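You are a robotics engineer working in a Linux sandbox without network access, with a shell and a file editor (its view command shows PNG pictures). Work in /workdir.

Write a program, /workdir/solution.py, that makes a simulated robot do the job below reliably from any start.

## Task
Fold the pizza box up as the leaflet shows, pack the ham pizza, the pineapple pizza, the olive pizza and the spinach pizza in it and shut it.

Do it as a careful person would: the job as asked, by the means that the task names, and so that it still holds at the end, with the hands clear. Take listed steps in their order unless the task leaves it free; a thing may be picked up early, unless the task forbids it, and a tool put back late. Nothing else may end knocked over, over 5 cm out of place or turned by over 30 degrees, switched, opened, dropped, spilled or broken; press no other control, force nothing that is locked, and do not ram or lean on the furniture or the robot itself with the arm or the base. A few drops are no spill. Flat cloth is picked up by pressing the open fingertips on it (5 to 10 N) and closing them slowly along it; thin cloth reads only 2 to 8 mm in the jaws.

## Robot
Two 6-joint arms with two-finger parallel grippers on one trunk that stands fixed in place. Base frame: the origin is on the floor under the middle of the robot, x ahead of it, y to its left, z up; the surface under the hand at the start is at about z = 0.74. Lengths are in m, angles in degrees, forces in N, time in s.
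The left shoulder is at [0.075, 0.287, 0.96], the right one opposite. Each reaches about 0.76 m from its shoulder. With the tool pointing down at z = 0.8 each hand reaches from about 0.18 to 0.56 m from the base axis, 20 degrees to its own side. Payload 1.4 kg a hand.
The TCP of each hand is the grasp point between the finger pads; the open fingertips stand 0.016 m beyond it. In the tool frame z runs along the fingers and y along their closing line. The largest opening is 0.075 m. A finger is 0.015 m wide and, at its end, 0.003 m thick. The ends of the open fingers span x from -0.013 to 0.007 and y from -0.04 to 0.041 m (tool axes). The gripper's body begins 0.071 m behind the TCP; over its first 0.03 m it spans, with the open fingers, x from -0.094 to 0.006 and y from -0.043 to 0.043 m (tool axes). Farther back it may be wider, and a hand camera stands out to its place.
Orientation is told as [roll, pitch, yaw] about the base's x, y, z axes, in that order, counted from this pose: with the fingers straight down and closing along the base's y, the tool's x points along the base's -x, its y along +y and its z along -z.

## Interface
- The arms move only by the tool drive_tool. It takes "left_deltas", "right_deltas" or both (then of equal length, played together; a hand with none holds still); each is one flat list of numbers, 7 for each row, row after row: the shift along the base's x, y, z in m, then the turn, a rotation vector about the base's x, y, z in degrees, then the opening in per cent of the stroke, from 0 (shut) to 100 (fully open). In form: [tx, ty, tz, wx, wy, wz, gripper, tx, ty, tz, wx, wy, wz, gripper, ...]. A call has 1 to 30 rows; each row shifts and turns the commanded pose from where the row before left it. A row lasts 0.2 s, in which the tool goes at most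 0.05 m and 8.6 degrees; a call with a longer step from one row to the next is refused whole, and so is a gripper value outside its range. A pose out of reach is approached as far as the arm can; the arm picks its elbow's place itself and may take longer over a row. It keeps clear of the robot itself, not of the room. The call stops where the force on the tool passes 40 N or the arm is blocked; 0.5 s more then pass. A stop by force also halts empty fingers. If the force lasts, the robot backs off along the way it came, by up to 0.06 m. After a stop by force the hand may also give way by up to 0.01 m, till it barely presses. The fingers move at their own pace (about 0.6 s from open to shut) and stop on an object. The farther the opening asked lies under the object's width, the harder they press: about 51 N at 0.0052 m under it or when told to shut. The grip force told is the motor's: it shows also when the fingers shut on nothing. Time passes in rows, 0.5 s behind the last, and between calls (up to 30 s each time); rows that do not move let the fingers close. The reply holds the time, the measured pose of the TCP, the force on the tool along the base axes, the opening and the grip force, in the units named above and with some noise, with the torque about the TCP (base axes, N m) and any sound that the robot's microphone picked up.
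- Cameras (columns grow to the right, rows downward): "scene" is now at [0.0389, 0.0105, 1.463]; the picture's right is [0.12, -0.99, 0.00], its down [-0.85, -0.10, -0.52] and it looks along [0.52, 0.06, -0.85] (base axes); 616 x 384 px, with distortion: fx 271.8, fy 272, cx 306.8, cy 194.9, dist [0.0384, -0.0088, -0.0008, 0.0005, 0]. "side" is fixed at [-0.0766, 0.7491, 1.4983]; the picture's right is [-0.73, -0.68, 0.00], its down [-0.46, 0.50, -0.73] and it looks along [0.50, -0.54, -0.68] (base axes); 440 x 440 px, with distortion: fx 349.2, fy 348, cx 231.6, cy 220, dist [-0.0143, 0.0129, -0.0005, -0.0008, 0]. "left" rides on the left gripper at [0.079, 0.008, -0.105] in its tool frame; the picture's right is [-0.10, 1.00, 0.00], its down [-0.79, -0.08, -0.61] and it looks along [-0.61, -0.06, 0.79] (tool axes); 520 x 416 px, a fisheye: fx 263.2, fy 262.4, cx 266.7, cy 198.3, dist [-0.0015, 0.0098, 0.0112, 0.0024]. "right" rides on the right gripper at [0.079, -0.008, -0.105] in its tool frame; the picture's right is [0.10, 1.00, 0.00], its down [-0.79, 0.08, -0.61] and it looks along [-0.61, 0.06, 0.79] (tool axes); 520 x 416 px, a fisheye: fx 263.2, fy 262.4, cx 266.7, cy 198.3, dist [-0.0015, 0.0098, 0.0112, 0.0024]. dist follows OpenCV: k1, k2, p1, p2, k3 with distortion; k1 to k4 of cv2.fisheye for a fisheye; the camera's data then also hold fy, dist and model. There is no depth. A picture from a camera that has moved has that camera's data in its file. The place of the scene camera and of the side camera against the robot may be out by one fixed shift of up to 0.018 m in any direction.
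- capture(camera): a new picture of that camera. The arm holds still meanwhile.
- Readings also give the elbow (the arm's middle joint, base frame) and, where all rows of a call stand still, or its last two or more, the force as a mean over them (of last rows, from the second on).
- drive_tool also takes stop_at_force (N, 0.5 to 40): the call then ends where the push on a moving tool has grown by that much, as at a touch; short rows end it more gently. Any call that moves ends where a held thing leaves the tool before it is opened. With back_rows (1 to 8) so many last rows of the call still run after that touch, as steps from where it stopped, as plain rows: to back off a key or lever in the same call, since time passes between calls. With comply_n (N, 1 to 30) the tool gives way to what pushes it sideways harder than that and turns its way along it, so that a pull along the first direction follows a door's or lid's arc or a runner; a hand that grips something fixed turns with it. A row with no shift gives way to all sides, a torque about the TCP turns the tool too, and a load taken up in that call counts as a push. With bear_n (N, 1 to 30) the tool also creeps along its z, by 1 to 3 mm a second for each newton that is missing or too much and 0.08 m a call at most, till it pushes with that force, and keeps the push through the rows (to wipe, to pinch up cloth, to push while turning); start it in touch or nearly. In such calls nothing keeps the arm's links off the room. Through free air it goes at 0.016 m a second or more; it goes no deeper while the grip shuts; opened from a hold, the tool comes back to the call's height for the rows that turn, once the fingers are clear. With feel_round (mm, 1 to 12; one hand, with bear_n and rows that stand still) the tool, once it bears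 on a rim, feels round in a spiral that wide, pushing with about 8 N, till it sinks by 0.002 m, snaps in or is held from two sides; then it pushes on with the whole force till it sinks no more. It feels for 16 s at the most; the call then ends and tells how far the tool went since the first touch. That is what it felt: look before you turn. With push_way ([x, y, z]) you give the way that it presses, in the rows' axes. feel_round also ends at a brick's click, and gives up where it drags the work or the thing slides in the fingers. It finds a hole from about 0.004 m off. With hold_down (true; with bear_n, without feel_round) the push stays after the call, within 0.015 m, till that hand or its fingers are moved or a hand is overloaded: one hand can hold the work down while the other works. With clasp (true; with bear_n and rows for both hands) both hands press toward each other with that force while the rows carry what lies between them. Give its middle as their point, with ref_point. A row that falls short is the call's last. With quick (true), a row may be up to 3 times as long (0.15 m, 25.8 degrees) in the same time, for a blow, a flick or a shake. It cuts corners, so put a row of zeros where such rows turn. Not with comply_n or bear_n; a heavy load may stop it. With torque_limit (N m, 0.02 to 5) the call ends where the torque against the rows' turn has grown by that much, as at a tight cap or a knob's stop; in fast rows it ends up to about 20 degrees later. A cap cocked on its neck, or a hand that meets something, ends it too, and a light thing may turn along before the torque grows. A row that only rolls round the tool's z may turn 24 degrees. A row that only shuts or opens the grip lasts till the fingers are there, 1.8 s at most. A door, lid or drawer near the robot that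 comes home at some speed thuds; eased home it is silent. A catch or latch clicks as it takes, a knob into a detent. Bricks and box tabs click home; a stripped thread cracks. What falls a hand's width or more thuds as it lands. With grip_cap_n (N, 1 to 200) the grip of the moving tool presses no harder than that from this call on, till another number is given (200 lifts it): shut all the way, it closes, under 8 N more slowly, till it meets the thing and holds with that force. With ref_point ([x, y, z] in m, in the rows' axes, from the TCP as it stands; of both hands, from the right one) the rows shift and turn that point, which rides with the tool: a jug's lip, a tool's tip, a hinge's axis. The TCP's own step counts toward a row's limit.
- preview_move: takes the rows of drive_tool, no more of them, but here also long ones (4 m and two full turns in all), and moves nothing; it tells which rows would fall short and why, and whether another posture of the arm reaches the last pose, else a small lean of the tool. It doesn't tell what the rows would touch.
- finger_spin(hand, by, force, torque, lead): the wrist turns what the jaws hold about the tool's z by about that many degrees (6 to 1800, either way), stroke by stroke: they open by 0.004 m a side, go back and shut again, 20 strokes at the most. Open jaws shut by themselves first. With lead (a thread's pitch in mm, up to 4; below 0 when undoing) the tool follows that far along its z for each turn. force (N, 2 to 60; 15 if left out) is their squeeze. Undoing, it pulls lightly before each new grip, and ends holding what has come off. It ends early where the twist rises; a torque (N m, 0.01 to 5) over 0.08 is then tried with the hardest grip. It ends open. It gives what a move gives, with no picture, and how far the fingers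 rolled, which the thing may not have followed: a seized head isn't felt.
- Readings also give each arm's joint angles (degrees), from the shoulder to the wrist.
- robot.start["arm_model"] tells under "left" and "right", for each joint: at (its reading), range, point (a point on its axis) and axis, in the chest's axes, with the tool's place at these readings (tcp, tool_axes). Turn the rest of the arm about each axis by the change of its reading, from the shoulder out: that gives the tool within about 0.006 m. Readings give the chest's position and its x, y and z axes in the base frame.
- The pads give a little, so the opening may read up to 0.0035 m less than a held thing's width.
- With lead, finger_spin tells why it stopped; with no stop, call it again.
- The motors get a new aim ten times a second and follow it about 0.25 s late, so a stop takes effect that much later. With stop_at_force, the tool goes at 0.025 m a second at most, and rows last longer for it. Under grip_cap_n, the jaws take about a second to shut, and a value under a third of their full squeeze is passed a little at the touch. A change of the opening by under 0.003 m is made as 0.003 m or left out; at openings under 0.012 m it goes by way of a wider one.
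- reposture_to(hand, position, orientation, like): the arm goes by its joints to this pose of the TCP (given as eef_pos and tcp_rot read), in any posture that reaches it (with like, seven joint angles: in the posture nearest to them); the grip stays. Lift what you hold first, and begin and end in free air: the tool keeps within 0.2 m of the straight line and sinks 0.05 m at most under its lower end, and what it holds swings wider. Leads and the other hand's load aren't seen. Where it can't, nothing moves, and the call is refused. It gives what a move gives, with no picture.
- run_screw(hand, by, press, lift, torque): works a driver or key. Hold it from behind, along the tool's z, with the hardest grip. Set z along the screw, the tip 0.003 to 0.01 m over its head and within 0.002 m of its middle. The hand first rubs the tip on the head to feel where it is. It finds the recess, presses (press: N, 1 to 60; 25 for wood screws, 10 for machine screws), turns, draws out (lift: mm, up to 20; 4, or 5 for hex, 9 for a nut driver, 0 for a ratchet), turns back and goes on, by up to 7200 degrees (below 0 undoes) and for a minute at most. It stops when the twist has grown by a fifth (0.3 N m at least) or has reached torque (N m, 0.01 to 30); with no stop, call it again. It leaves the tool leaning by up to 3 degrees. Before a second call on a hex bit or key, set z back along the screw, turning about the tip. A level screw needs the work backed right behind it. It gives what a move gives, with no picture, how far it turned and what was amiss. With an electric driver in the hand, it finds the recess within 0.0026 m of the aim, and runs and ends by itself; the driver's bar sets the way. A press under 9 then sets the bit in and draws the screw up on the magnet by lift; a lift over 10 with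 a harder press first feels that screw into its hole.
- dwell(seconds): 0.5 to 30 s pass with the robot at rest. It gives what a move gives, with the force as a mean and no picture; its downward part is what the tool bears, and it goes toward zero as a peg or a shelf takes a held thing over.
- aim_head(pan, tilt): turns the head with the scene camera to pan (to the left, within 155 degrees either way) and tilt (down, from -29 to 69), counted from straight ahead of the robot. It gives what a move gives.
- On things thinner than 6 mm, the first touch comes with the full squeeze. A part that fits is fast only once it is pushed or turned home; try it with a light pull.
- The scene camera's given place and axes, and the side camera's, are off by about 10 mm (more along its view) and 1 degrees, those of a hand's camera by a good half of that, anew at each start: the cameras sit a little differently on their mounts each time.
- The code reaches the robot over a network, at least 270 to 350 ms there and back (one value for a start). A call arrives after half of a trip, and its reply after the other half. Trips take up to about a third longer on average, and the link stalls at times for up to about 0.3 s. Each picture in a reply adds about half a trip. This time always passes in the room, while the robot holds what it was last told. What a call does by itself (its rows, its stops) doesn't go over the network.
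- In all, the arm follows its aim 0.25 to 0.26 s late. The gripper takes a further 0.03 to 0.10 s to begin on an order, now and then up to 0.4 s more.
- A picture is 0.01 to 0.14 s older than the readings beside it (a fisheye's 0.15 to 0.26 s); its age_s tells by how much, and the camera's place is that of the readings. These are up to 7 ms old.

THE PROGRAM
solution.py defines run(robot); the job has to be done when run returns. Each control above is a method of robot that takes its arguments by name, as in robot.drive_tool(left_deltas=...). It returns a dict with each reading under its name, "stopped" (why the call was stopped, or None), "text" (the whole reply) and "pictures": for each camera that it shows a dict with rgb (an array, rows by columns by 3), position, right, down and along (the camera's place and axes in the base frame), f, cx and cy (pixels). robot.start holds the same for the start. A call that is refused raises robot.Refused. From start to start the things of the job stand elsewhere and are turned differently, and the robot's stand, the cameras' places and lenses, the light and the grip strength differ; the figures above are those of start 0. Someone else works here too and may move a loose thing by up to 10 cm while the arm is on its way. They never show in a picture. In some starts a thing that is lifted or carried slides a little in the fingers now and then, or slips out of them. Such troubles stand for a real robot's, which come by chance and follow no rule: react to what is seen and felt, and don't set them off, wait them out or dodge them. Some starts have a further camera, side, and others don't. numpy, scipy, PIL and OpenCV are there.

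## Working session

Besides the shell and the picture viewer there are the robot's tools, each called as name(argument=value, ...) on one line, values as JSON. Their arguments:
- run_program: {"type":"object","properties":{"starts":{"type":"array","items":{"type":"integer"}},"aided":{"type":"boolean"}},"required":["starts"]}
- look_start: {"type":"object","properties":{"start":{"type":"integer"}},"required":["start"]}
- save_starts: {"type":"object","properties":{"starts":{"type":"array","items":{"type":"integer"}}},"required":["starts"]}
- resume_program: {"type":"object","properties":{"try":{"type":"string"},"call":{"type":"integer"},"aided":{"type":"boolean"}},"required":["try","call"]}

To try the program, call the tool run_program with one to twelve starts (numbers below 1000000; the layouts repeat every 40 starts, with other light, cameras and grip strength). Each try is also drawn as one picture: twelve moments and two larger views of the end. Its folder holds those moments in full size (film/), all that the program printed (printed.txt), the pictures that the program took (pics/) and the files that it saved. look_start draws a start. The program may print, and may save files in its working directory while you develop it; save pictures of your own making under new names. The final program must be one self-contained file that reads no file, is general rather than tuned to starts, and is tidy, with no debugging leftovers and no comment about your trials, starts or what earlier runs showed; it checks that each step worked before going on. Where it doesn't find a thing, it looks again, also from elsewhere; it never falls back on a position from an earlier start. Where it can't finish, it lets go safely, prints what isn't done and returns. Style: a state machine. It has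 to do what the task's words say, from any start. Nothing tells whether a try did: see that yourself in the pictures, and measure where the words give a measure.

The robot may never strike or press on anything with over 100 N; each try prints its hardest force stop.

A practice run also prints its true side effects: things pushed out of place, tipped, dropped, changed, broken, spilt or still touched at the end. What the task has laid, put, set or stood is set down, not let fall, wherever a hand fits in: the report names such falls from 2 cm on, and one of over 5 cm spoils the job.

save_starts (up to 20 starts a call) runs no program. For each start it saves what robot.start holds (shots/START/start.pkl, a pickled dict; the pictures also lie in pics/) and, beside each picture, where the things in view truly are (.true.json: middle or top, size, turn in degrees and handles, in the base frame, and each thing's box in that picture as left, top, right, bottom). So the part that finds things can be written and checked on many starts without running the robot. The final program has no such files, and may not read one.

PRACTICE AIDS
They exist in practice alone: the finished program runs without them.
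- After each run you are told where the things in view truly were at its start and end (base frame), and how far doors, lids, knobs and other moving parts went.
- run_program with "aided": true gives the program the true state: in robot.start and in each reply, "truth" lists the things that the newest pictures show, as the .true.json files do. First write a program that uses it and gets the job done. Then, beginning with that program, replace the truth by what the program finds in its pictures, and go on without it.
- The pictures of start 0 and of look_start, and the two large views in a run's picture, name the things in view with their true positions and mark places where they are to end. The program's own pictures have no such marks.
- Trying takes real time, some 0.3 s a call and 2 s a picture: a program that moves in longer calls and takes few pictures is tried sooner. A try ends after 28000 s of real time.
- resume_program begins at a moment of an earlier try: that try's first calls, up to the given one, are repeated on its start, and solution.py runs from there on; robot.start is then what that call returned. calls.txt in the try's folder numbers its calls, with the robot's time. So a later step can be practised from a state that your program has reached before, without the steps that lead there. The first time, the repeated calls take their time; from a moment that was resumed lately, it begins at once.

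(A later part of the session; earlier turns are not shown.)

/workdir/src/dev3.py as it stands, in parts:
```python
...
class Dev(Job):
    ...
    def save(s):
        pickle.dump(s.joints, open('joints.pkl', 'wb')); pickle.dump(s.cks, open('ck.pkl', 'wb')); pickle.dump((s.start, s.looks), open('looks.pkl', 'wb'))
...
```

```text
Setback in folding up the wings and the flap of the lid: stopped in row 1 (left hand): the force on the tool passed its limit at 40 N (the readings are from after the stop); the commanded pose is now the measured one
Setback in folding up the wings and the flap of the lid: the left hand falls short
Setback in shutting the lid: the lid does not come along
Setback in shutting the lid: the lid does not come along
Setback in shutting the lid: the lid does not stay shut
Setback in shutting the lid: the lid does not stay shut
Setback in shutting the lid: the lid does not stay shut
Setback in shutting the lid: the lid does not stay shut
Not done: shutting the lid.

start 142: the program ran to its end; ended at 2204 s after 904 calls; force stops 1, the hardest at 40 N; side effects: none; picture: runs/081_start142/film.png
truly, at the start (base frame, m): pizza box middle [0.36, 0.226, 0.741], turned -84.0 degrees; ham pizza middle [0.358, -0.09, 0.759], turned -180.0 degrees; pizza box inside top [0.362, 0.226, 0.743], turned -84.0 degrees; pineapple pizza middle [0.448, -0.09, 0.759], turned -110.0 degrees; olive pizza middle [0.358, 0.0, 0.759], turned -40.0 degrees; spinach pizza middle [0.448, 0.0, 0.759], turned 30.0 degrees; pizza box front wall middle [0.248, 0.214, 0.741], turned to -0.0 degrees (shut 90.0, open 0.0); pizza box wall top middle [0.22, 0.211, 0.741], turned to -0.0 degrees (shut 90.0, open 0.0); pizza box right side middle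 [0.372, 0.108, 0.741], turned to 0.0 degrees (shut 90.0, open 0.0); small beech board middle [0.403, -0.045, 0.745], turned -180.0 degrees; pizza box inner wall middle [0.194, 0.208, 0.741], turned to -0.0 degrees (shut 90.0, open 0.0); pizza box left side middle [0.348, 0.343, 0.741], turned to 0.0 degrees (shut 90.0, open 0.0); pizza box right front ear middle [0.258, 0.096, 0.741], turned to -0.0 degrees (shut 90.0, open 0.0); pizza box left front ear middle [0.234, 0.331, 0.741], turned to -0.0 degrees (shut 90.0, open 0.0); pizza box back wall middle [0.473, 0.237, 0.741], turned to -0.0 degrees (shut 90.0, open 0.0); pizza box right back ear middle [0.484, 0.12, 0.741], turned to 0.0 degrees (shut 90.0, open 0.0)
truly, at the end (base frame, m): pizza box middle [0.288, 0.159, 0.741], turned -66.0 degrees; ham pizza middle [0.336, 0.143, 0.752], turned -159.0 degrees; pizza box inside top [0.289, 0.159, 0.743], turned -66.0 degrees; pineapple pizza middle [0.273, 0.113, 0.752], turned -69.0 degrees; olive pizza middle [0.31, 0.208, 0.752], turned -26.0 degrees; spinach pizza middle [0.246, 0.182, 0.752], turned 46.0 degrees; pizza box left lid wing middle [0.255, 0.242, 0.772], turned to 91.6 degrees (shut 90.0, open 0.0); pizza box left side middle [0.25, 0.245, 0.766], turned to 89.4 degrees (shut 90.0, open 0.0); pizza box left back ear middle [0.339, 0.255, 0.766], turned to 89.9 degrees (shut 90.0, open 0.0); pizza box left front ear middle [0.183, 0.184, 0.766], turned to 89.6 degrees (shut 90.0, open 0.0); pizza box lid middle [0.294, 0.162, 0.791], turned to 91.6 degrees (shut 90.0, open 0.0); pizza box back wall middle [0.37, 0.195, 0.766], turned to 87.4 degrees (shut 90.0, open 0.0); pizza box wall top middle [0.209, 0.124, 0.79], turned to 82.5 degrees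 (shut 90.0, open 0.0); pizza box lid flap middle [0.216, 0.128, 0.773], turned to 87.9 degrees (shut 90.0, open 0.0); pizza box inner wall middle [0.212, 0.126, 0.767], turned to 96.5 degrees (shut 90.0, open 0.0); pizza box front wall middle [0.206, 0.123, 0.766], turned to 89.4 degrees (shut 90.0, open 0.0)
truly, parts that move: pizza box front wall turns from 90 (shut) to 0 (open) degrees: -0 at the start, -0.2 to 90.7 on the way, 89.4 at the end; pizza box wall top turns from 90 (shut) to 0 (open) degrees: -0 at the start, -0.1 to 83.6 on the way, 82.5 at the end; pizza box right side turns from 90 (shut) to 0 (open) degrees: 0 at the start, 0 to 142.2 on the way, 89.5 at the end; pizza box inner wall turns from 90 (shut) to 0 (open) degrees: -0 at the start, -0 to 132.3 on the way, 96.5 at the end; pizza box left side turns from 90 (shut) to 0 (open) degrees: 0 at the start, 0 to 143.3 on the way, 89.4 at the end; pizza box right front ear turns from 90 (shut) to 0 (open) degrees: -0 at the start, -12.9 to 141.3 on the way, 89.6 at the end; pizza box left front ear turns from 90 (shut) to 0 (open) degrees: -0 at the start, -16 to 147.1 on the way, 89.6 at the end; pizza box back wall turns from 90 (shut) to 0 (open) degrees: -0 at the start, -1.6 to 87.4 on the way, 87.4 at the end
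The box is folded, packed and shut.

start 145: the program ran to its end; ended at 2562 s after 1066 calls; force stops 0; side effects: none; picture: runs/081_start145/film.png
truly, at the start (base frame, m): pizza box middle [0.383, 0.164, 0.741], turned -92.0 degrees; ham pizza middle [0.448, -0.107, 0.759], turned 106.0 degrees; pizza box inside top [0.384, 0.164, 0.743], turned -92.0 degrees; pineapple pizza middle [0.474, -0.194, 0.759], turned 176.0 degrees; olive pizza middle [0.535, -0.082, 0.759], turned -114.0 degrees; spinach pizza middle [0.56, -0.168, 0.759], turned -44.0 degrees; pizza box right front ear middle [0.263, 0.05, 0.741], turned to -0.0 degrees (shut 90.0, open 0.0); pizza box front wall middle [0.27, 0.168, 0.741], turned to -0.0 degrees (shut 90.0, open 0.0); pizza box right side middle [0.378, 0.046, 0.741], turned to 0.0 degrees (shut 90.0, open 0.0); pizza box wall top middle [0.242, 0.169, 0.741], turned to -0.0 degrees (shut 90.0, open 0.0); pizza box inner wall middle [0.215, 0.17, 0.741], turned to -0.0 degrees (shut 90.0, open 0.0); pizza box right back ear middle [0.491, 0.041, 0.741], turned to 0.0 degrees (shut 90.0, open 0.0); pizza box back wall middle [0.496, 0.159, 0.741], turned to -0.0 degrees (shut 90.0, open 0.0); pizza box left front ear middle [0.272, 0.286, 0.741], turned to -0.0 degrees (shut 90.0, open 0.0); pizza box left side middle [0.387, 0.282, 0.741], turned to 0.0 degrees (shut 90.0, open 0.0); pizza box left back ear middle [0.5, 0.277, 0.741], turned to 0.0 degrees (shut 90.0, open 0.0)
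truly, at the end (base frame, m): pizza box middle [0.324, 0.068, 0.741], turned -59.0 degrees; ham pizza middle [0.34, 0.12, 0.752], turned 138.0 degrees; pizza box inside top [0.326, 0.069, 0.743], turned -59.0 degrees; pineapple pizza middle [0.372, 0.057, 0.752], turned -153.0 degrees; olive pizza middle [0.274, 0.074, 0.752], turned -82.0 degrees; spinach pizza middle [0.314, 0.02, 0.752], turned -13.0 degrees; pizza box left lid wing middle [0.281, 0.147, 0.771], turned to 90.9 degrees (shut 90.0, open 0.0); pizza box left side middle [0.276, 0.149, 0.766], turned to 89.6 degrees (shut 90.0, open 0.0); pizza box left back ear middle [0.362, 0.169, 0.766], turned to 91.8 degrees (shut 90.0, open 0.0); pizza box left front ear middle [0.217, 0.08, 0.766], turned to 89.6 degrees (shut 90.0, open 0.0); pizza box back wall middle [0.401, 0.114, 0.766], turned to 87.6 degrees (shut 90.0, open 0.0); pizza box lid middle [0.33, 0.072, 0.79], turned to 92.3 degrees (shut 90.0, open 0.0)
truly, parts that move: pizza box right front ear turns from 90 (shut) to 0 (open) degrees: -0 at the start, -10 to 148.3 on the way, 89.6 at the end; pizza box front wall turns from 90 (shut) to 0 (open) degrees: -0 at the start, -0.3 to 90.6 on the way, 89.5 at the end; pizza box right side turns from 90 (shut) to 0 (open) degrees: 0 at the start, 0 to 140.9 on the way, 89.5 at the end; pizza box wall top turns from 90 (shut) to 0 (open) degrees: -0 at the start, -0.1 to 82.1 on the way, 79.9 at the end; pizza box inner wall turns from 90 (shut) to 0 (open) degrees: -0 at the start, -0.1 to 128.2 on the way, 99.1 at the end; pizza box right back ear turns from 90 (shut) to 0 (open) degrees: 0 at the start, -10.2 to 155.5 on the way, 91.9 at the end; pizza box back wall turns from 90 (shut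) to 0 (open) degrees: -0 at the start, -1.6 to 87.6 on the way, 87.6 at the end; pizza box left front ear turns from 90 (shut) to 0 (open) degrees: -0 at the start, -10.9 to 143.1 on the way, 89.6 at the end
Setback in creasing the inner wall: the inner wall does not stay up
The box is folded, packed and shut.

start 147: the program ran to its end; ended at 2222 s after 896 calls; force stops 2, the hardest at 40 N; side effects: none; picture: runs/081_start147/film.png
truly, at the start (base frame, m): pizza box middle [0.392, 0.043, 0.741], turned -78.0 degrees; ham pizza middle [0.436, -0.268, 0.759], turned -159.0 degrees; pizza box inside top [0.394, 0.043, 0.743], turned -78.0 degrees; pineapple pizza middle [0.52, -0.235, 0.759], turned -89.0 degrees; olive pizza middle [0.403, -0.184, 0.759], turned -19.0 degrees; spinach pizza middle [0.487, -0.151, 0.759], turned 51.0 degrees; pizza box front wall middle [0.281, 0.02, 0.741], turned to -0.0 degrees (shut 90.0, open 0.0); pizza box wall top middle [0.254, 0.014, 0.741], turned to -0.0 degrees (shut 90.0, open 0.0); pizza box inner wall middle [0.228, 0.009, 0.741], turned to 0.0 degrees (shut 90.0, open 0.0); pizza box left front ear middle [0.256, 0.135, 0.741], turned to -0.0 degrees (shut 90.0, open 0.0); pizza box right front ear middle [0.303, -0.096, 0.741], turned to -0.0 degrees (shut 90.0, open 0.0); small beech board middle [0.461, -0.21, 0.745], turned -159.0 degrees; pizza box left side middle [0.368, 0.159, 0.741], turned to 0.0 degrees (shut 90.0, open 0.0); pizza box right side middle [0.416, -0.073, 0.741], turned to 0.0 degrees (shut 90.0, open 0.0); pizza box back wall middle [0.503, 0.066, 0.741], turned to -0.0 degrees (shut 90.0, open 0.0); pizza box left back ear middle [0.479, 0.181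, 0.741], turned to 0.0 degrees (shut 90.0, open 0.0)
truly, at the end (base frame, m): pizza box middle [0.326, 0.083, 0.741], turned -66.0 degrees; ham pizza middle [0.38, 0.069, 0.752], turned -136.0 degrees; pizza box inside top [0.327, 0.084, 0.743], turned -66.0 degrees; pineapple pizza middle [0.314, 0.043, 0.752], turned -41.0 degrees; spinach pizza middle [0.285, 0.102, 0.752], turned 95.0 degrees; napkin middle [0.536, -0.498, 0.759], its own corners [[0.519, -0.576, 0.741], [0.457, -0.478, 0.741], [0.627, -0.401, 0.741], [0.66, -0.579, 0.741]], 32% lying open; pizza box left side middle [0.288, 0.169, 0.766], turned to 89.6 degrees (shut 90.0, open 0.0); pizza box left lid wing middle [0.293, 0.166, 0.769], turned to 91.0 degrees (shut 90.0, open 0.0); pizza box left back ear middle [0.377, 0.179, 0.766], turned to 90.2 degrees (shut 90.0, open 0.0); small beech board middle [0.461, -0.21, 0.745], turned -159.0 degrees; box leaflet middle [0.617, 0.478, 0.873], turned -79.0 degrees; pizza box left front ear middle [0.221, 0.108, 0.766], turned to 89.6 degrees (shut 90.0, open 0.0); pizza box lid middle [0.332, 0.086, 0.788], turned to 93.7 degrees (shut 90.0, open 0.0); pizza box back wall middle [0.408, 0.12, 0.766], turned to 87.5 degrees (shut 90.0, open 0.0)
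truly, parts that move: pizza box front wall turns from 90 (shut) to 0 (open) degrees: -0 at the start, -0.6 to 91.3 on the way, 89.5 at the end; pizza box wall top turns from 90 (shut) to 0 (open) degrees: -0 at the start, -0 to 89.3 on the way, 81.7 at the end; pizza box inner wall turns from 90 (shut) to 0 (open) degrees: 0 at the start, 0 to 133 on the way, 97.3 at the end; pizza box left front ear turns from 90 (shut) to 0 (open) degrees: -0 at the start, -10.5 to 143.9 on the way, 89.6 at the end; pizza box right front ear turns from 90 (shut) to 0 (open) degrees: -0 at the start, -9 to 140.7 on the way, 89.6 at the end; pizza box left side turns from 90 (shut) to 0 (open) degrees: 0 at the start, 0 to 141.1 on the way, 89.6 at the end; pizza box right side turns from 90 (shut) to 0 (open) degrees: 0 at the start, 0 to 140.4 on the way, 89.6 at the end; pizza box back wall turns from 90 (shut) to 0 (open) degrees: -0 at the start, -1.8 to 87.5 on the way, 87.5 at the end
The box is folded, packed and shut.

start 153: the program ran to its end; ended at 2105 s after 861 calls; force stops 1, the hardest at 40 N; side effects: none; picture: runs/081_start153/film.png
truly, at the start (base frame, m): pizza box middle [0.349, 0.211, 0.741], turned -90.0 degrees; ham pizza middle [0.31, -0.027, 0.759], turned 91.0 degrees; pizza box inside top [0.351, 0.211, 0.743], turned -90.0 degrees; pineapple pizza middle [0.312, -0.117, 0.759], turned 161.0 degrees; olive pizza middle [0.4, -0.025, 0.759], turned -129.0 degrees; spinach pizza middle [0.402, -0.115, 0.759], turned -59.0 degrees; small beech board middle [0.356, -0.071, 0.745], turned 91.0 degrees; pizza box front wall middle [0.236, 0.212, 0.741], turned to -0.0 degrees (shut 90.0, open 0.0); pizza box left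 side middle [0.35, 0.329, 0.741], turned to 0.0 degrees (shut 90.0, open 0.0); pizza box wall top middle [0.209, 0.212, 0.741], turned to -0.0 degrees (shut 90.0, open 0.0); pizza box left front ear middle [0.235, 0.33, 0.741], turned to -0.0 degrees (shut 90.0, open 0.0); pizza box inner wall middle [0.182, 0.212, 0.741], turned to 0.0 degrees (shut 90.0, open 0.0); pizza box right side middle [0.349, 0.093, 0.741], turned to 0.0 degrees (shut 90.0, open 0.0); pizza box back wall middle [0.462, 0.211, 0.741], turned to -0.0 degrees (shut 90.0, open 0.0); pizza box right front ear middle [0.234, 0.093, 0.741], turned to -0.0 degrees (shut 90.0, open 0.0); pizza box left back ear middle [0.462, 0.329, 0.741], turned to 0.0 degrees (shut 90.0, open 0.0)
truly, at the end (base frame, m): pizza box middle [0.312, 0.161, 0.741], turned -68.0 degrees; ham pizza middle [0.335, 0.208, 0.752], turned 88.0 degrees; pizza box inside top [0.313, 0.162, 0.743], turned -68.0 degrees; pineapple pizza middle [0.36, 0.144, 0.752], turned -179.0 degrees; olive pizza middle [0.27, 0.186, 0.752], turned -88.0 degrees; spinach pizza middle [0.295, 0.119, 0.752], turned -20.0 degrees; pizza box left lid wing middle [0.282, 0.246, 0.774], turned to 91.5 degrees (shut 90.0, open 0.0); pizza box left side middle [0.277, 0.249, 0.766], turned to 89.4 degrees (shut 90.0, open 0.0); pizza box left back ear middle [0.367, 0.256, 0.766], turned to 89.8 degrees (shut 90.0, open 0.0); pizza box left front ear middle [0.208, 0.19, 0.766], turned to 89.6 degrees (shut 90.0, open 0.0); pizza box lid middle [0.318, 0.164, 0.792], turned to 90.9 degrees (shut 90.0, open 0.0); napkin middle [0.536, -0.348, 0.759], its own corners [[0.519, -0.426, 0.741], [0.457, -0.328, 0.741], [0.627, -0.251, 0.741], [0.66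, -0.429, 0.741]], 32% lying open; pizza box wall top middle [0.232, 0.13, 0.79], turned to 85.3 degrees (shut 90.0, open 0.0); pizza box back wall middle [0.396, 0.195, 0.766], turned to 87.3 degrees (shut 90.0, open 0.0); pizza box lid flap middle [0.239, 0.133, 0.775], turned to 88.3 degrees (shut 90.0, open 0.0); pizza box inner wall middle [0.235, 0.131, 0.766], turned to 93.9 degrees (shut 90.0, open 0.0)
truly, parts that move: pizza box front wall turns from 90 (shut) to 0 (open) degrees: -0 at the start, -0.2 to 90.7 on the way, 89.4 at the end; pizza box left side turns from 90 (shut) to 0 (open) degrees: 0 at the start, 0 to 143.7 on the way, 89.4 at the end; pizza box wall top turns from 90 (shut) to 0 (open) degrees: -0 at the start, -0.1 to 89.7 on the way, 85.3 at the end; pizza box left front ear turns from 90 (shut) to 0 (open) degrees: -0 at the start, -17.2 to 143.2 on the way, 89.6 at the end; pizza box inner wall turns from 90 (shut) to 0 (open) degrees: 0 at the start, -0.1 to 134.7 on the way, 93.9 at the end; pizza box right side turns from 90 (shut) to 0 (open) degrees: 0 at the start, 0 to 142 on the way, 89.4 at the end; pizza box back wall turns from 90 (shut) to 0 (open) degrees: -0 at the start, -1.8 to 87.3 on the way, 87.3 at the end; pizza box right front ear turns from 90 (shut) to 0 (open) degrees: -0 at the start, -12.5 to 137.1 on the way, 89.6 at the end
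The box is folded, packed and shut.

start 154: the program ran to its end; ended at 2166 s after 868 calls; force stops 1, the hardest at 40 N; side effects: none; picture: runs/081_start154/film.png
truly, at the start (base frame, m): pizza box middle [0.409, 0.198, 0.741], turned -92.0 degrees; ham pizza middle [0.524, -0.047, 0.759], turned -20.0 degrees; pizza box inside top [0.411, 0.198, 0.743], turned -92.0 degrees; pineapple pizza middle [0.44, -0.016, 0.759], turned 50.0 degrees; olive pizza middle [0.493, -0.131, 0.759], turned 120.0 degrees; spinach pizza middle [0.409, -0.1, 0.759], turned -170.0 degrees; pizza box front wall middle [0.296, 0.202, 0.741], turned to -0.0 degrees (shut 90.0, open 0.0); pizza box wall top middle [0.269, 0.203, 0.741], turned to -0.0 degrees (shut 90.0, open 0.0); pizza box inner wall middle [0.242, 0.204, 0.741], turned to 0.0 degrees (shut 90.0, open 0.0); pizza box right front ear middle [0.29, 0.085, 0.741], turned to -0.0 degrees (shut 90.0, open 0.0); pizza box left front ear middle [0.299, 0.32, 0.741], turned to -0.0 degrees (shut 90.0, open 0.0); pizza box right side middle [0.405, 0.08, 0.741], turned to 0.0 degrees (shut 90.0, open 0.0); pizza box left side middle [0.414, 0.317, 0.741], turned to 0.0 degrees (shut 90.0, open 0.0); small beech board middle [0.467, -0.074, 0.745], turned -20.0 degrees; pizza box back wall middle [0.523, 0.194, 0.741], turned to -0.0 degrees (shut 90.0, open 0.0); pizza box right back ear middle [0.518, 0.076, 0.741], turned to 0.0 degrees (shut 90.0, open 0.0)
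truly, at the end (base frame, m): pizza box middle [0.336, 0.138, 0.741], turned -58.0 degrees; ham pizza middle [0.39, 0.129, 0.752], turned 10.0 degrees; pizza box inside top [0.337, 0.139, 0.743], turned -58.0 degrees; pineapple pizza middle [0.355, 0.195, 0.752], turned 82.0 degrees; olive pizza middle [0.327, 0.097, 0.752], turned 147.0 degrees; spinach pizza middle [0.289, 0.151, 0.752], turned -139.0 degrees; pizza box left lid wing middle [0.292, 0.216, 0.771], turned to 90.6 degrees (shut 90.0, open 0.0); pizza box left side middle [0.286, 0.218, 0.766], turned to 89.5 degrees (shut 90.0, open 0.0); pizza box left back ear middle [0.372, 0.241, 0.766], turned to 90.2 degrees (shut 90.0, open 0.0); pizza box left front ear middle [0.229, 0.147, 0.766], turned to 89.6 degrees (shut 90.0, open 0.0); pizza box lid middle [0.342, 0.142, 0.789], turned to 92.7 degrees (shut 90.0, open 0.0); pizza box back wall middle [0.412, 0.186, 0.766], turned to 87.4 degrees (shut 90.0, open 0.0); napkin middle [0.586, -0.348, 0.759], its own corners [[0.569, -0.426, 0.741], [0.507, -0.328, 0.741], [0.677, -0.251, 0.741], [0.71, -0.429, 0.741]], 32% lying open; pizza box wall top middle [0.263, 0.092, 0.79], turned to 81.2 degrees (shut 90.0, open 0.0); pizza box lid flap middle [0.27, 0.097, 0.77], turned to 87.0 degrees (shut 90.0, open 0.0); pizza box inner wall middle [0.266, 0.094, 0.767], turned to 97.9 degrees (shut 90.0, open 0.0)
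truly, parts that move: pizza box front wall turns from 90 (shut) to 0 (open) degrees: -0 at the start, -1.1 to 90.9 on the way, 89.5 at the end; pizza box wall top turns from 90 (shut) to 0 (open) degrees: -0 at the start, -0.1 to 87 on the way, 81.2 at the end; pizza box inner wall turns from 90 (shut) to 0 (open) degrees: 0 at the start, -0.2 to 136.3 on the way, 97.9 at the end; pizza box right front ear turns from 90 (shut) to 0 (open) degrees: -0 at the start, -9.2 to 140.5 on the way, 89.6 at the end; pizza box left front ear turns from 90 (shut) to 0 (open) degrees: -0 at the start, -13 to 146.4 on the way, 89.6 at the end; pizza box right side turns from 90 (shut) to 0 (open) degrees: 0 at the start, 0 to 140.5 on the way, 89.5 at the end; pizza box left side turns from 90 (shut) to 0 (open) degrees: 0 at the start, 0 to 142.3 on the way, 89.5 at the end; pizza box back wall turns from 90 (shut) to 0 (open) degrees: -0 at the start, -1.7 to 87.4 on the way, 87.4 at the end
The box is folded, packed and shut.

start 159: the program ran to its end; ended at 2193 s after 883 calls; force stops 1, the hardest at 40 N; side effects: none; picture: runs/081_start159/film.png
truly, at the start (base frame, m): pizza box middle [0.296, 0.154, 0.741], turned -77.0 degrees; ham pizza middle [0.355, -0.106, 0.759], turned -1.0 degrees; pizza box inside top [0.298, 0.154, 0.743], turned -77.0 degrees; pineapple pizza middle [0.265, -0.104, 0.759], turned 69.0 degrees; olive pizza middle [0.353, -0.196, 0.759], turned 139.0 degrees; spinach pizza middle [0.263, -0.194, 0.759], turned -151.0 degrees; pizza box right side middle [0.324, 0.039, 0.741], turned to 0.0 degrees (shut 90.0, open 0.0); pizza box right back ear middle [0.433, 0.065, 0.741], turned to 0.0 degrees (shut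 90.0, open 0.0); pizza box back wall middle [0.407, 0.18, 0.741], turned to -0.0 degrees (shut 90.0, open 0.0); pizza box right front ear middle [0.212, 0.012, 0.741], turned to -0.0 degrees (shut 90.0, open 0.0); pizza box front wall middle [0.186, 0.127, 0.741], turned to -0.0 degrees (shut 90.0, open 0.0); small beech board middle [0.309, -0.15, 0.745], turned -1.0 degrees; pizza box wall top middle [0.16, 0.121, 0.741], turned to -0.0 degrees (shut 90.0, open 0.0); pizza box left side middle [0.269, 0.269, 0.741], turned to 0.0 degrees (shut 90.0, open 0.0); pizza box inner wall middle [0.133, 0.115, 0.741], turned to -0.0 degrees (shut 90.0, open 0.0); pizza box left back ear middle [0.379, 0.295, 0.741], turned to 0.0 degrees (shut 90.0, open 0.0)
truly, at the end (base frame, m): pizza box middle [0.336, 0.126, 0.741], turned -70.0 degrees; ham pizza middle [0.359, 0.173, 0.752], turned 21.0 degrees; pizza box inside top [0.338, 0.127, 0.743], turned -70.0 degrees; pineapple pizza middle [0.296, 0.15, 0.752], turned 38.0 degrees; olive pizza middle [0.385, 0.108, 0.752], turned 163.0 degrees; spinach pizza middle [0.323, 0.084, 0.752], turned -177.0 degrees; pizza box left lid wing middle [0.309, 0.211, 0.773], turned to 90.6 degrees (shut 90.0, open 0.0); pizza box left side middle [0.304, 0.215, 0.766], turned to 89.5 degrees (shut 90.0, open 0.0); pizza box left back ear middle [0.394, 0.218, 0.766], turned to 90.5 degrees (shut 90.0, open 0.0); pizza box left front ear middle [0.233, 0.158, 0.766], turned to 89.6 degrees (shut 90.0, open 0.0); pizza box lid middle [0.343, 0.129, 0.792], turned to 91.2 degrees (shut 90.0, open 0.0); small beech board middle [0.309, -0.15, 0.745], turned -1.0 degrees; napkin middle [0.536, -0.348, 0.759], its own corners [[0.519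, -0.426, 0.741], [0.457, -0.328, 0.741], [0.628, -0.251, 0.741], [0.66, -0.429, 0.741]], 32% lying open; pizza box back wall middle [0.421, 0.157, 0.766], turned to 87.4 degrees (shut 90.0, open 0.0); pizza box wall top middle [0.255, 0.097, 0.79], turned to 82.6 degrees (shut 90.0, open 0.0); pizza box lid flap middle [0.263, 0.1, 0.774], turned to 88.2 degrees (shut 90.0, open 0.0)
truly, parts that move: pizza box right side turns from 90 (shut) to 0 (open) degrees: 0 at the start, 0 to 140.3 on the way, 89.4 at the end; pizza box right back ear turns from 90 (shut) to 0 (open) degrees: 0 at the start, -9 to 158.5 on the way, 90.1 at the end; pizza box back wall turns from 90 (shut) to 0 (open) degrees: -0 at the start, -1.1 to 87.4 on the way, 87.4 at the end; pizza box right front ear turns from 90 (shut) to 0 (open) degrees: -0 at the start, -8.7 to 139 on the way, 89.6 at the end; pizza box front wall turns from 90 (shut) to 0 (open) degrees: -0 at the start, -1 to 91.8 on the way, 89.4 at the end; pizza box wall top turns from 90 (shut) to 0 (open) degrees: -0 at the start, -0.1 to 84.5 on the way, 82.6 at the end; pizza box left side turns from 90 (shut) to 0 (open) degrees: 0 at the start, 0 to 141.5 on the way, 89.5 at the end; pizza box inner wall turns from 90 (shut) to 0 (open) degrees: -0 at the start, -0 to 130.2 on the way, 96.4 at the end
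The box is folded, packed and shut.
```

```bash
cd /workdir && md5sum solution.py; ls runs/081_start138/film runs/081_start138 | head -40; python3 -c "
from PIL import Image; print(Image.open('/workdir/runs/081_start138/film.png').size)"
```

```text
25e4ed5a999ff65a32b9bcf363d5c3b2  solution.py
runs/081_start138:
calls.txt
film
film.png
pics
printed.txt
solution.py

runs/081_start138/film:
00_0s.png
01_80s.png
02_177s.png
03_289s.png
04_590s.png
05_928s.png
06_1271s.png
07_1695s.png
08_2208s.png
09_2450s.png
10_2749s.png
11_2993s.png
(1280, 1000)
```

View /workdir/runs/081_start138/film.png

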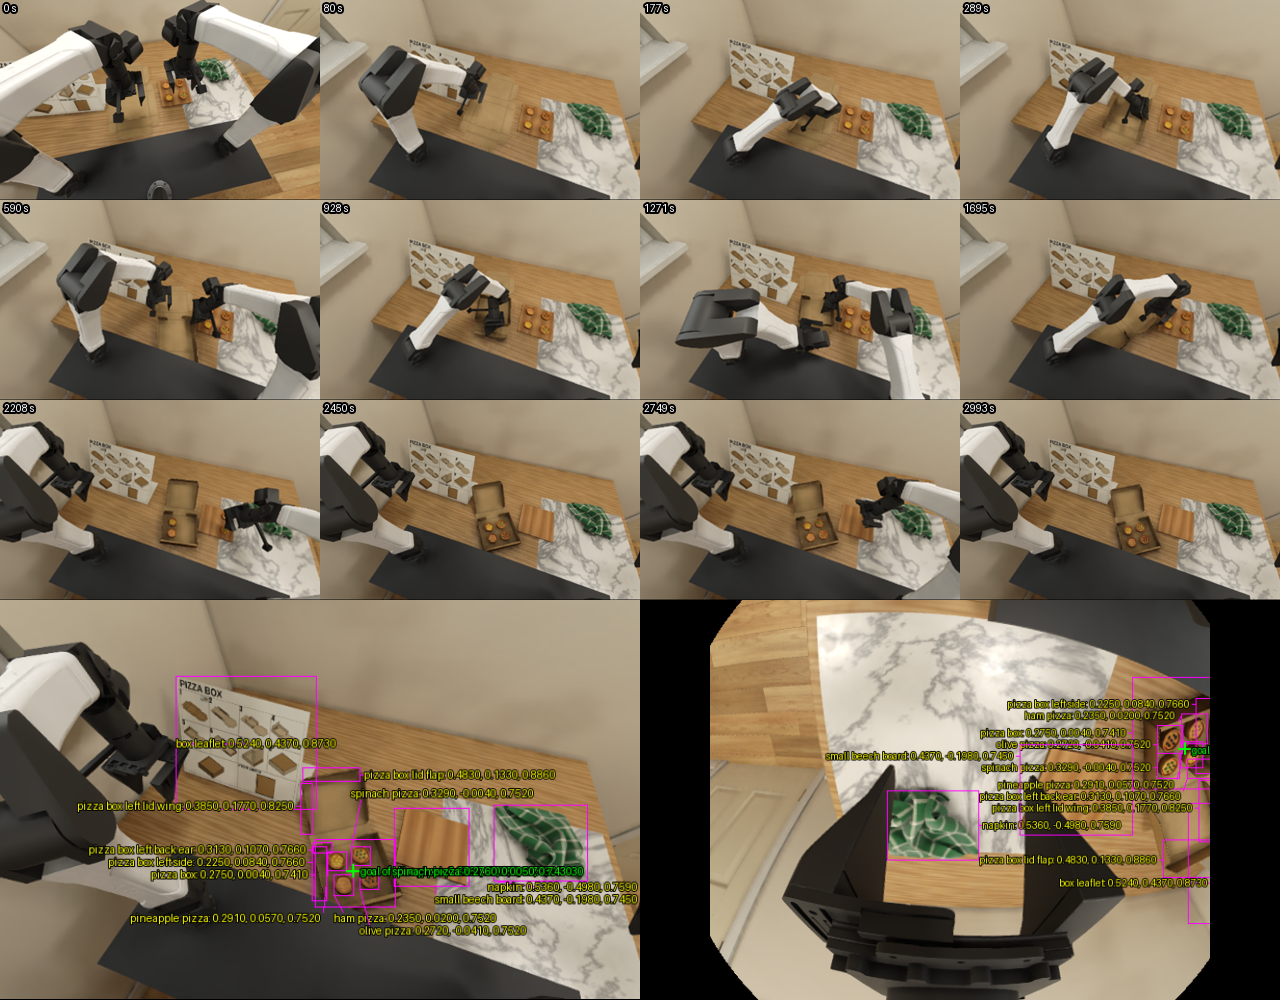

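View /workdir/runs/081_start147/film.png

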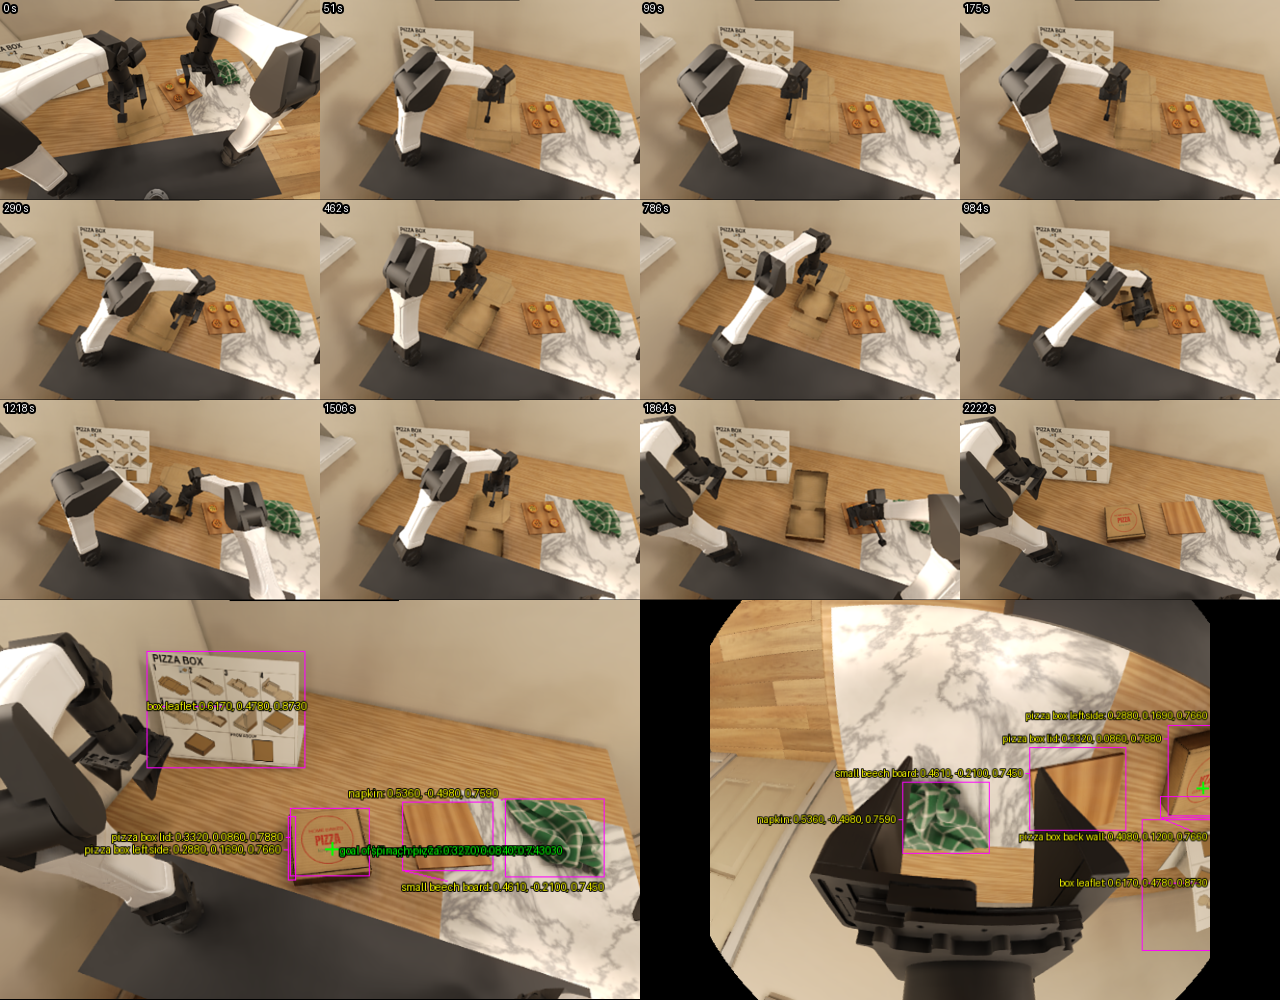

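```bash
cd /workdir && python3 - <<'EOF'
from PIL import Image, ImageDraw
import glob,os
S=[121,126,129,133,137,138,142,145,147,153,154,159]
W=Image.new('RGB',(4*400,3*330))
for k,s in enumerate(S):
    fs=sorted(glob.glob(f'runs/081_start{s}/pics/*_left.png'),key=lambda f:int(os.path.basename(f).split('_')[0]))
    im=Image.open(fs[-1]).convert('RGB').resize((400,320)); ImageDraw.Draw(im).text((30,5),f'{s} {os.path.basename(fs[-1])}',fill='yellow'); W.paste(im,(k%4*400,k//4*330))
W.save('tmp/end_left.png')
W=Image.new('RGB',(4*400,3*330))
for k,s in enumerate(S):
    fs=sorted(glob.glob(f'runs/081_start{s}/pics/*_right.png'),key=lambda f:int(os.path.basename(f).split('_')[0]))
    im=Image.open(fs[-1]).convert('RGB').resize((400,320)); ImageDraw.Draw(im).text((30,5),f'{s} {os.path.basename(fs[-1])}',fill='yellow'); W.paste(im,(k%4*400,k//4*330))
W.save('tmp/end_right.png')
for s,n in ((147,12),(138,32)):
    fs=sorted(glob.glob(f'runs/081_start{s}/pics/*.png'),key=lambda f:int(os.path.basename(f).split('_')[0]))[-n:]
    c=4 if n==12 else 6; w=400 if n==12 else 300; h=w*4//5
    W=Image.new('RGB',(c*w,(n+c-1)//c*h))
    for k,f in enumerate(fs):
        im=Image.open(f).convert('RGB').resize((w,h)); ImageDraw.Draw(im).text((30,5),os.path.basename(f),fill='yellow'); W.paste(im,(k%c*w,k//c*h))
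    W.save(f'tmp/last{s}.png')
EOF
```

```text
(no output)
```

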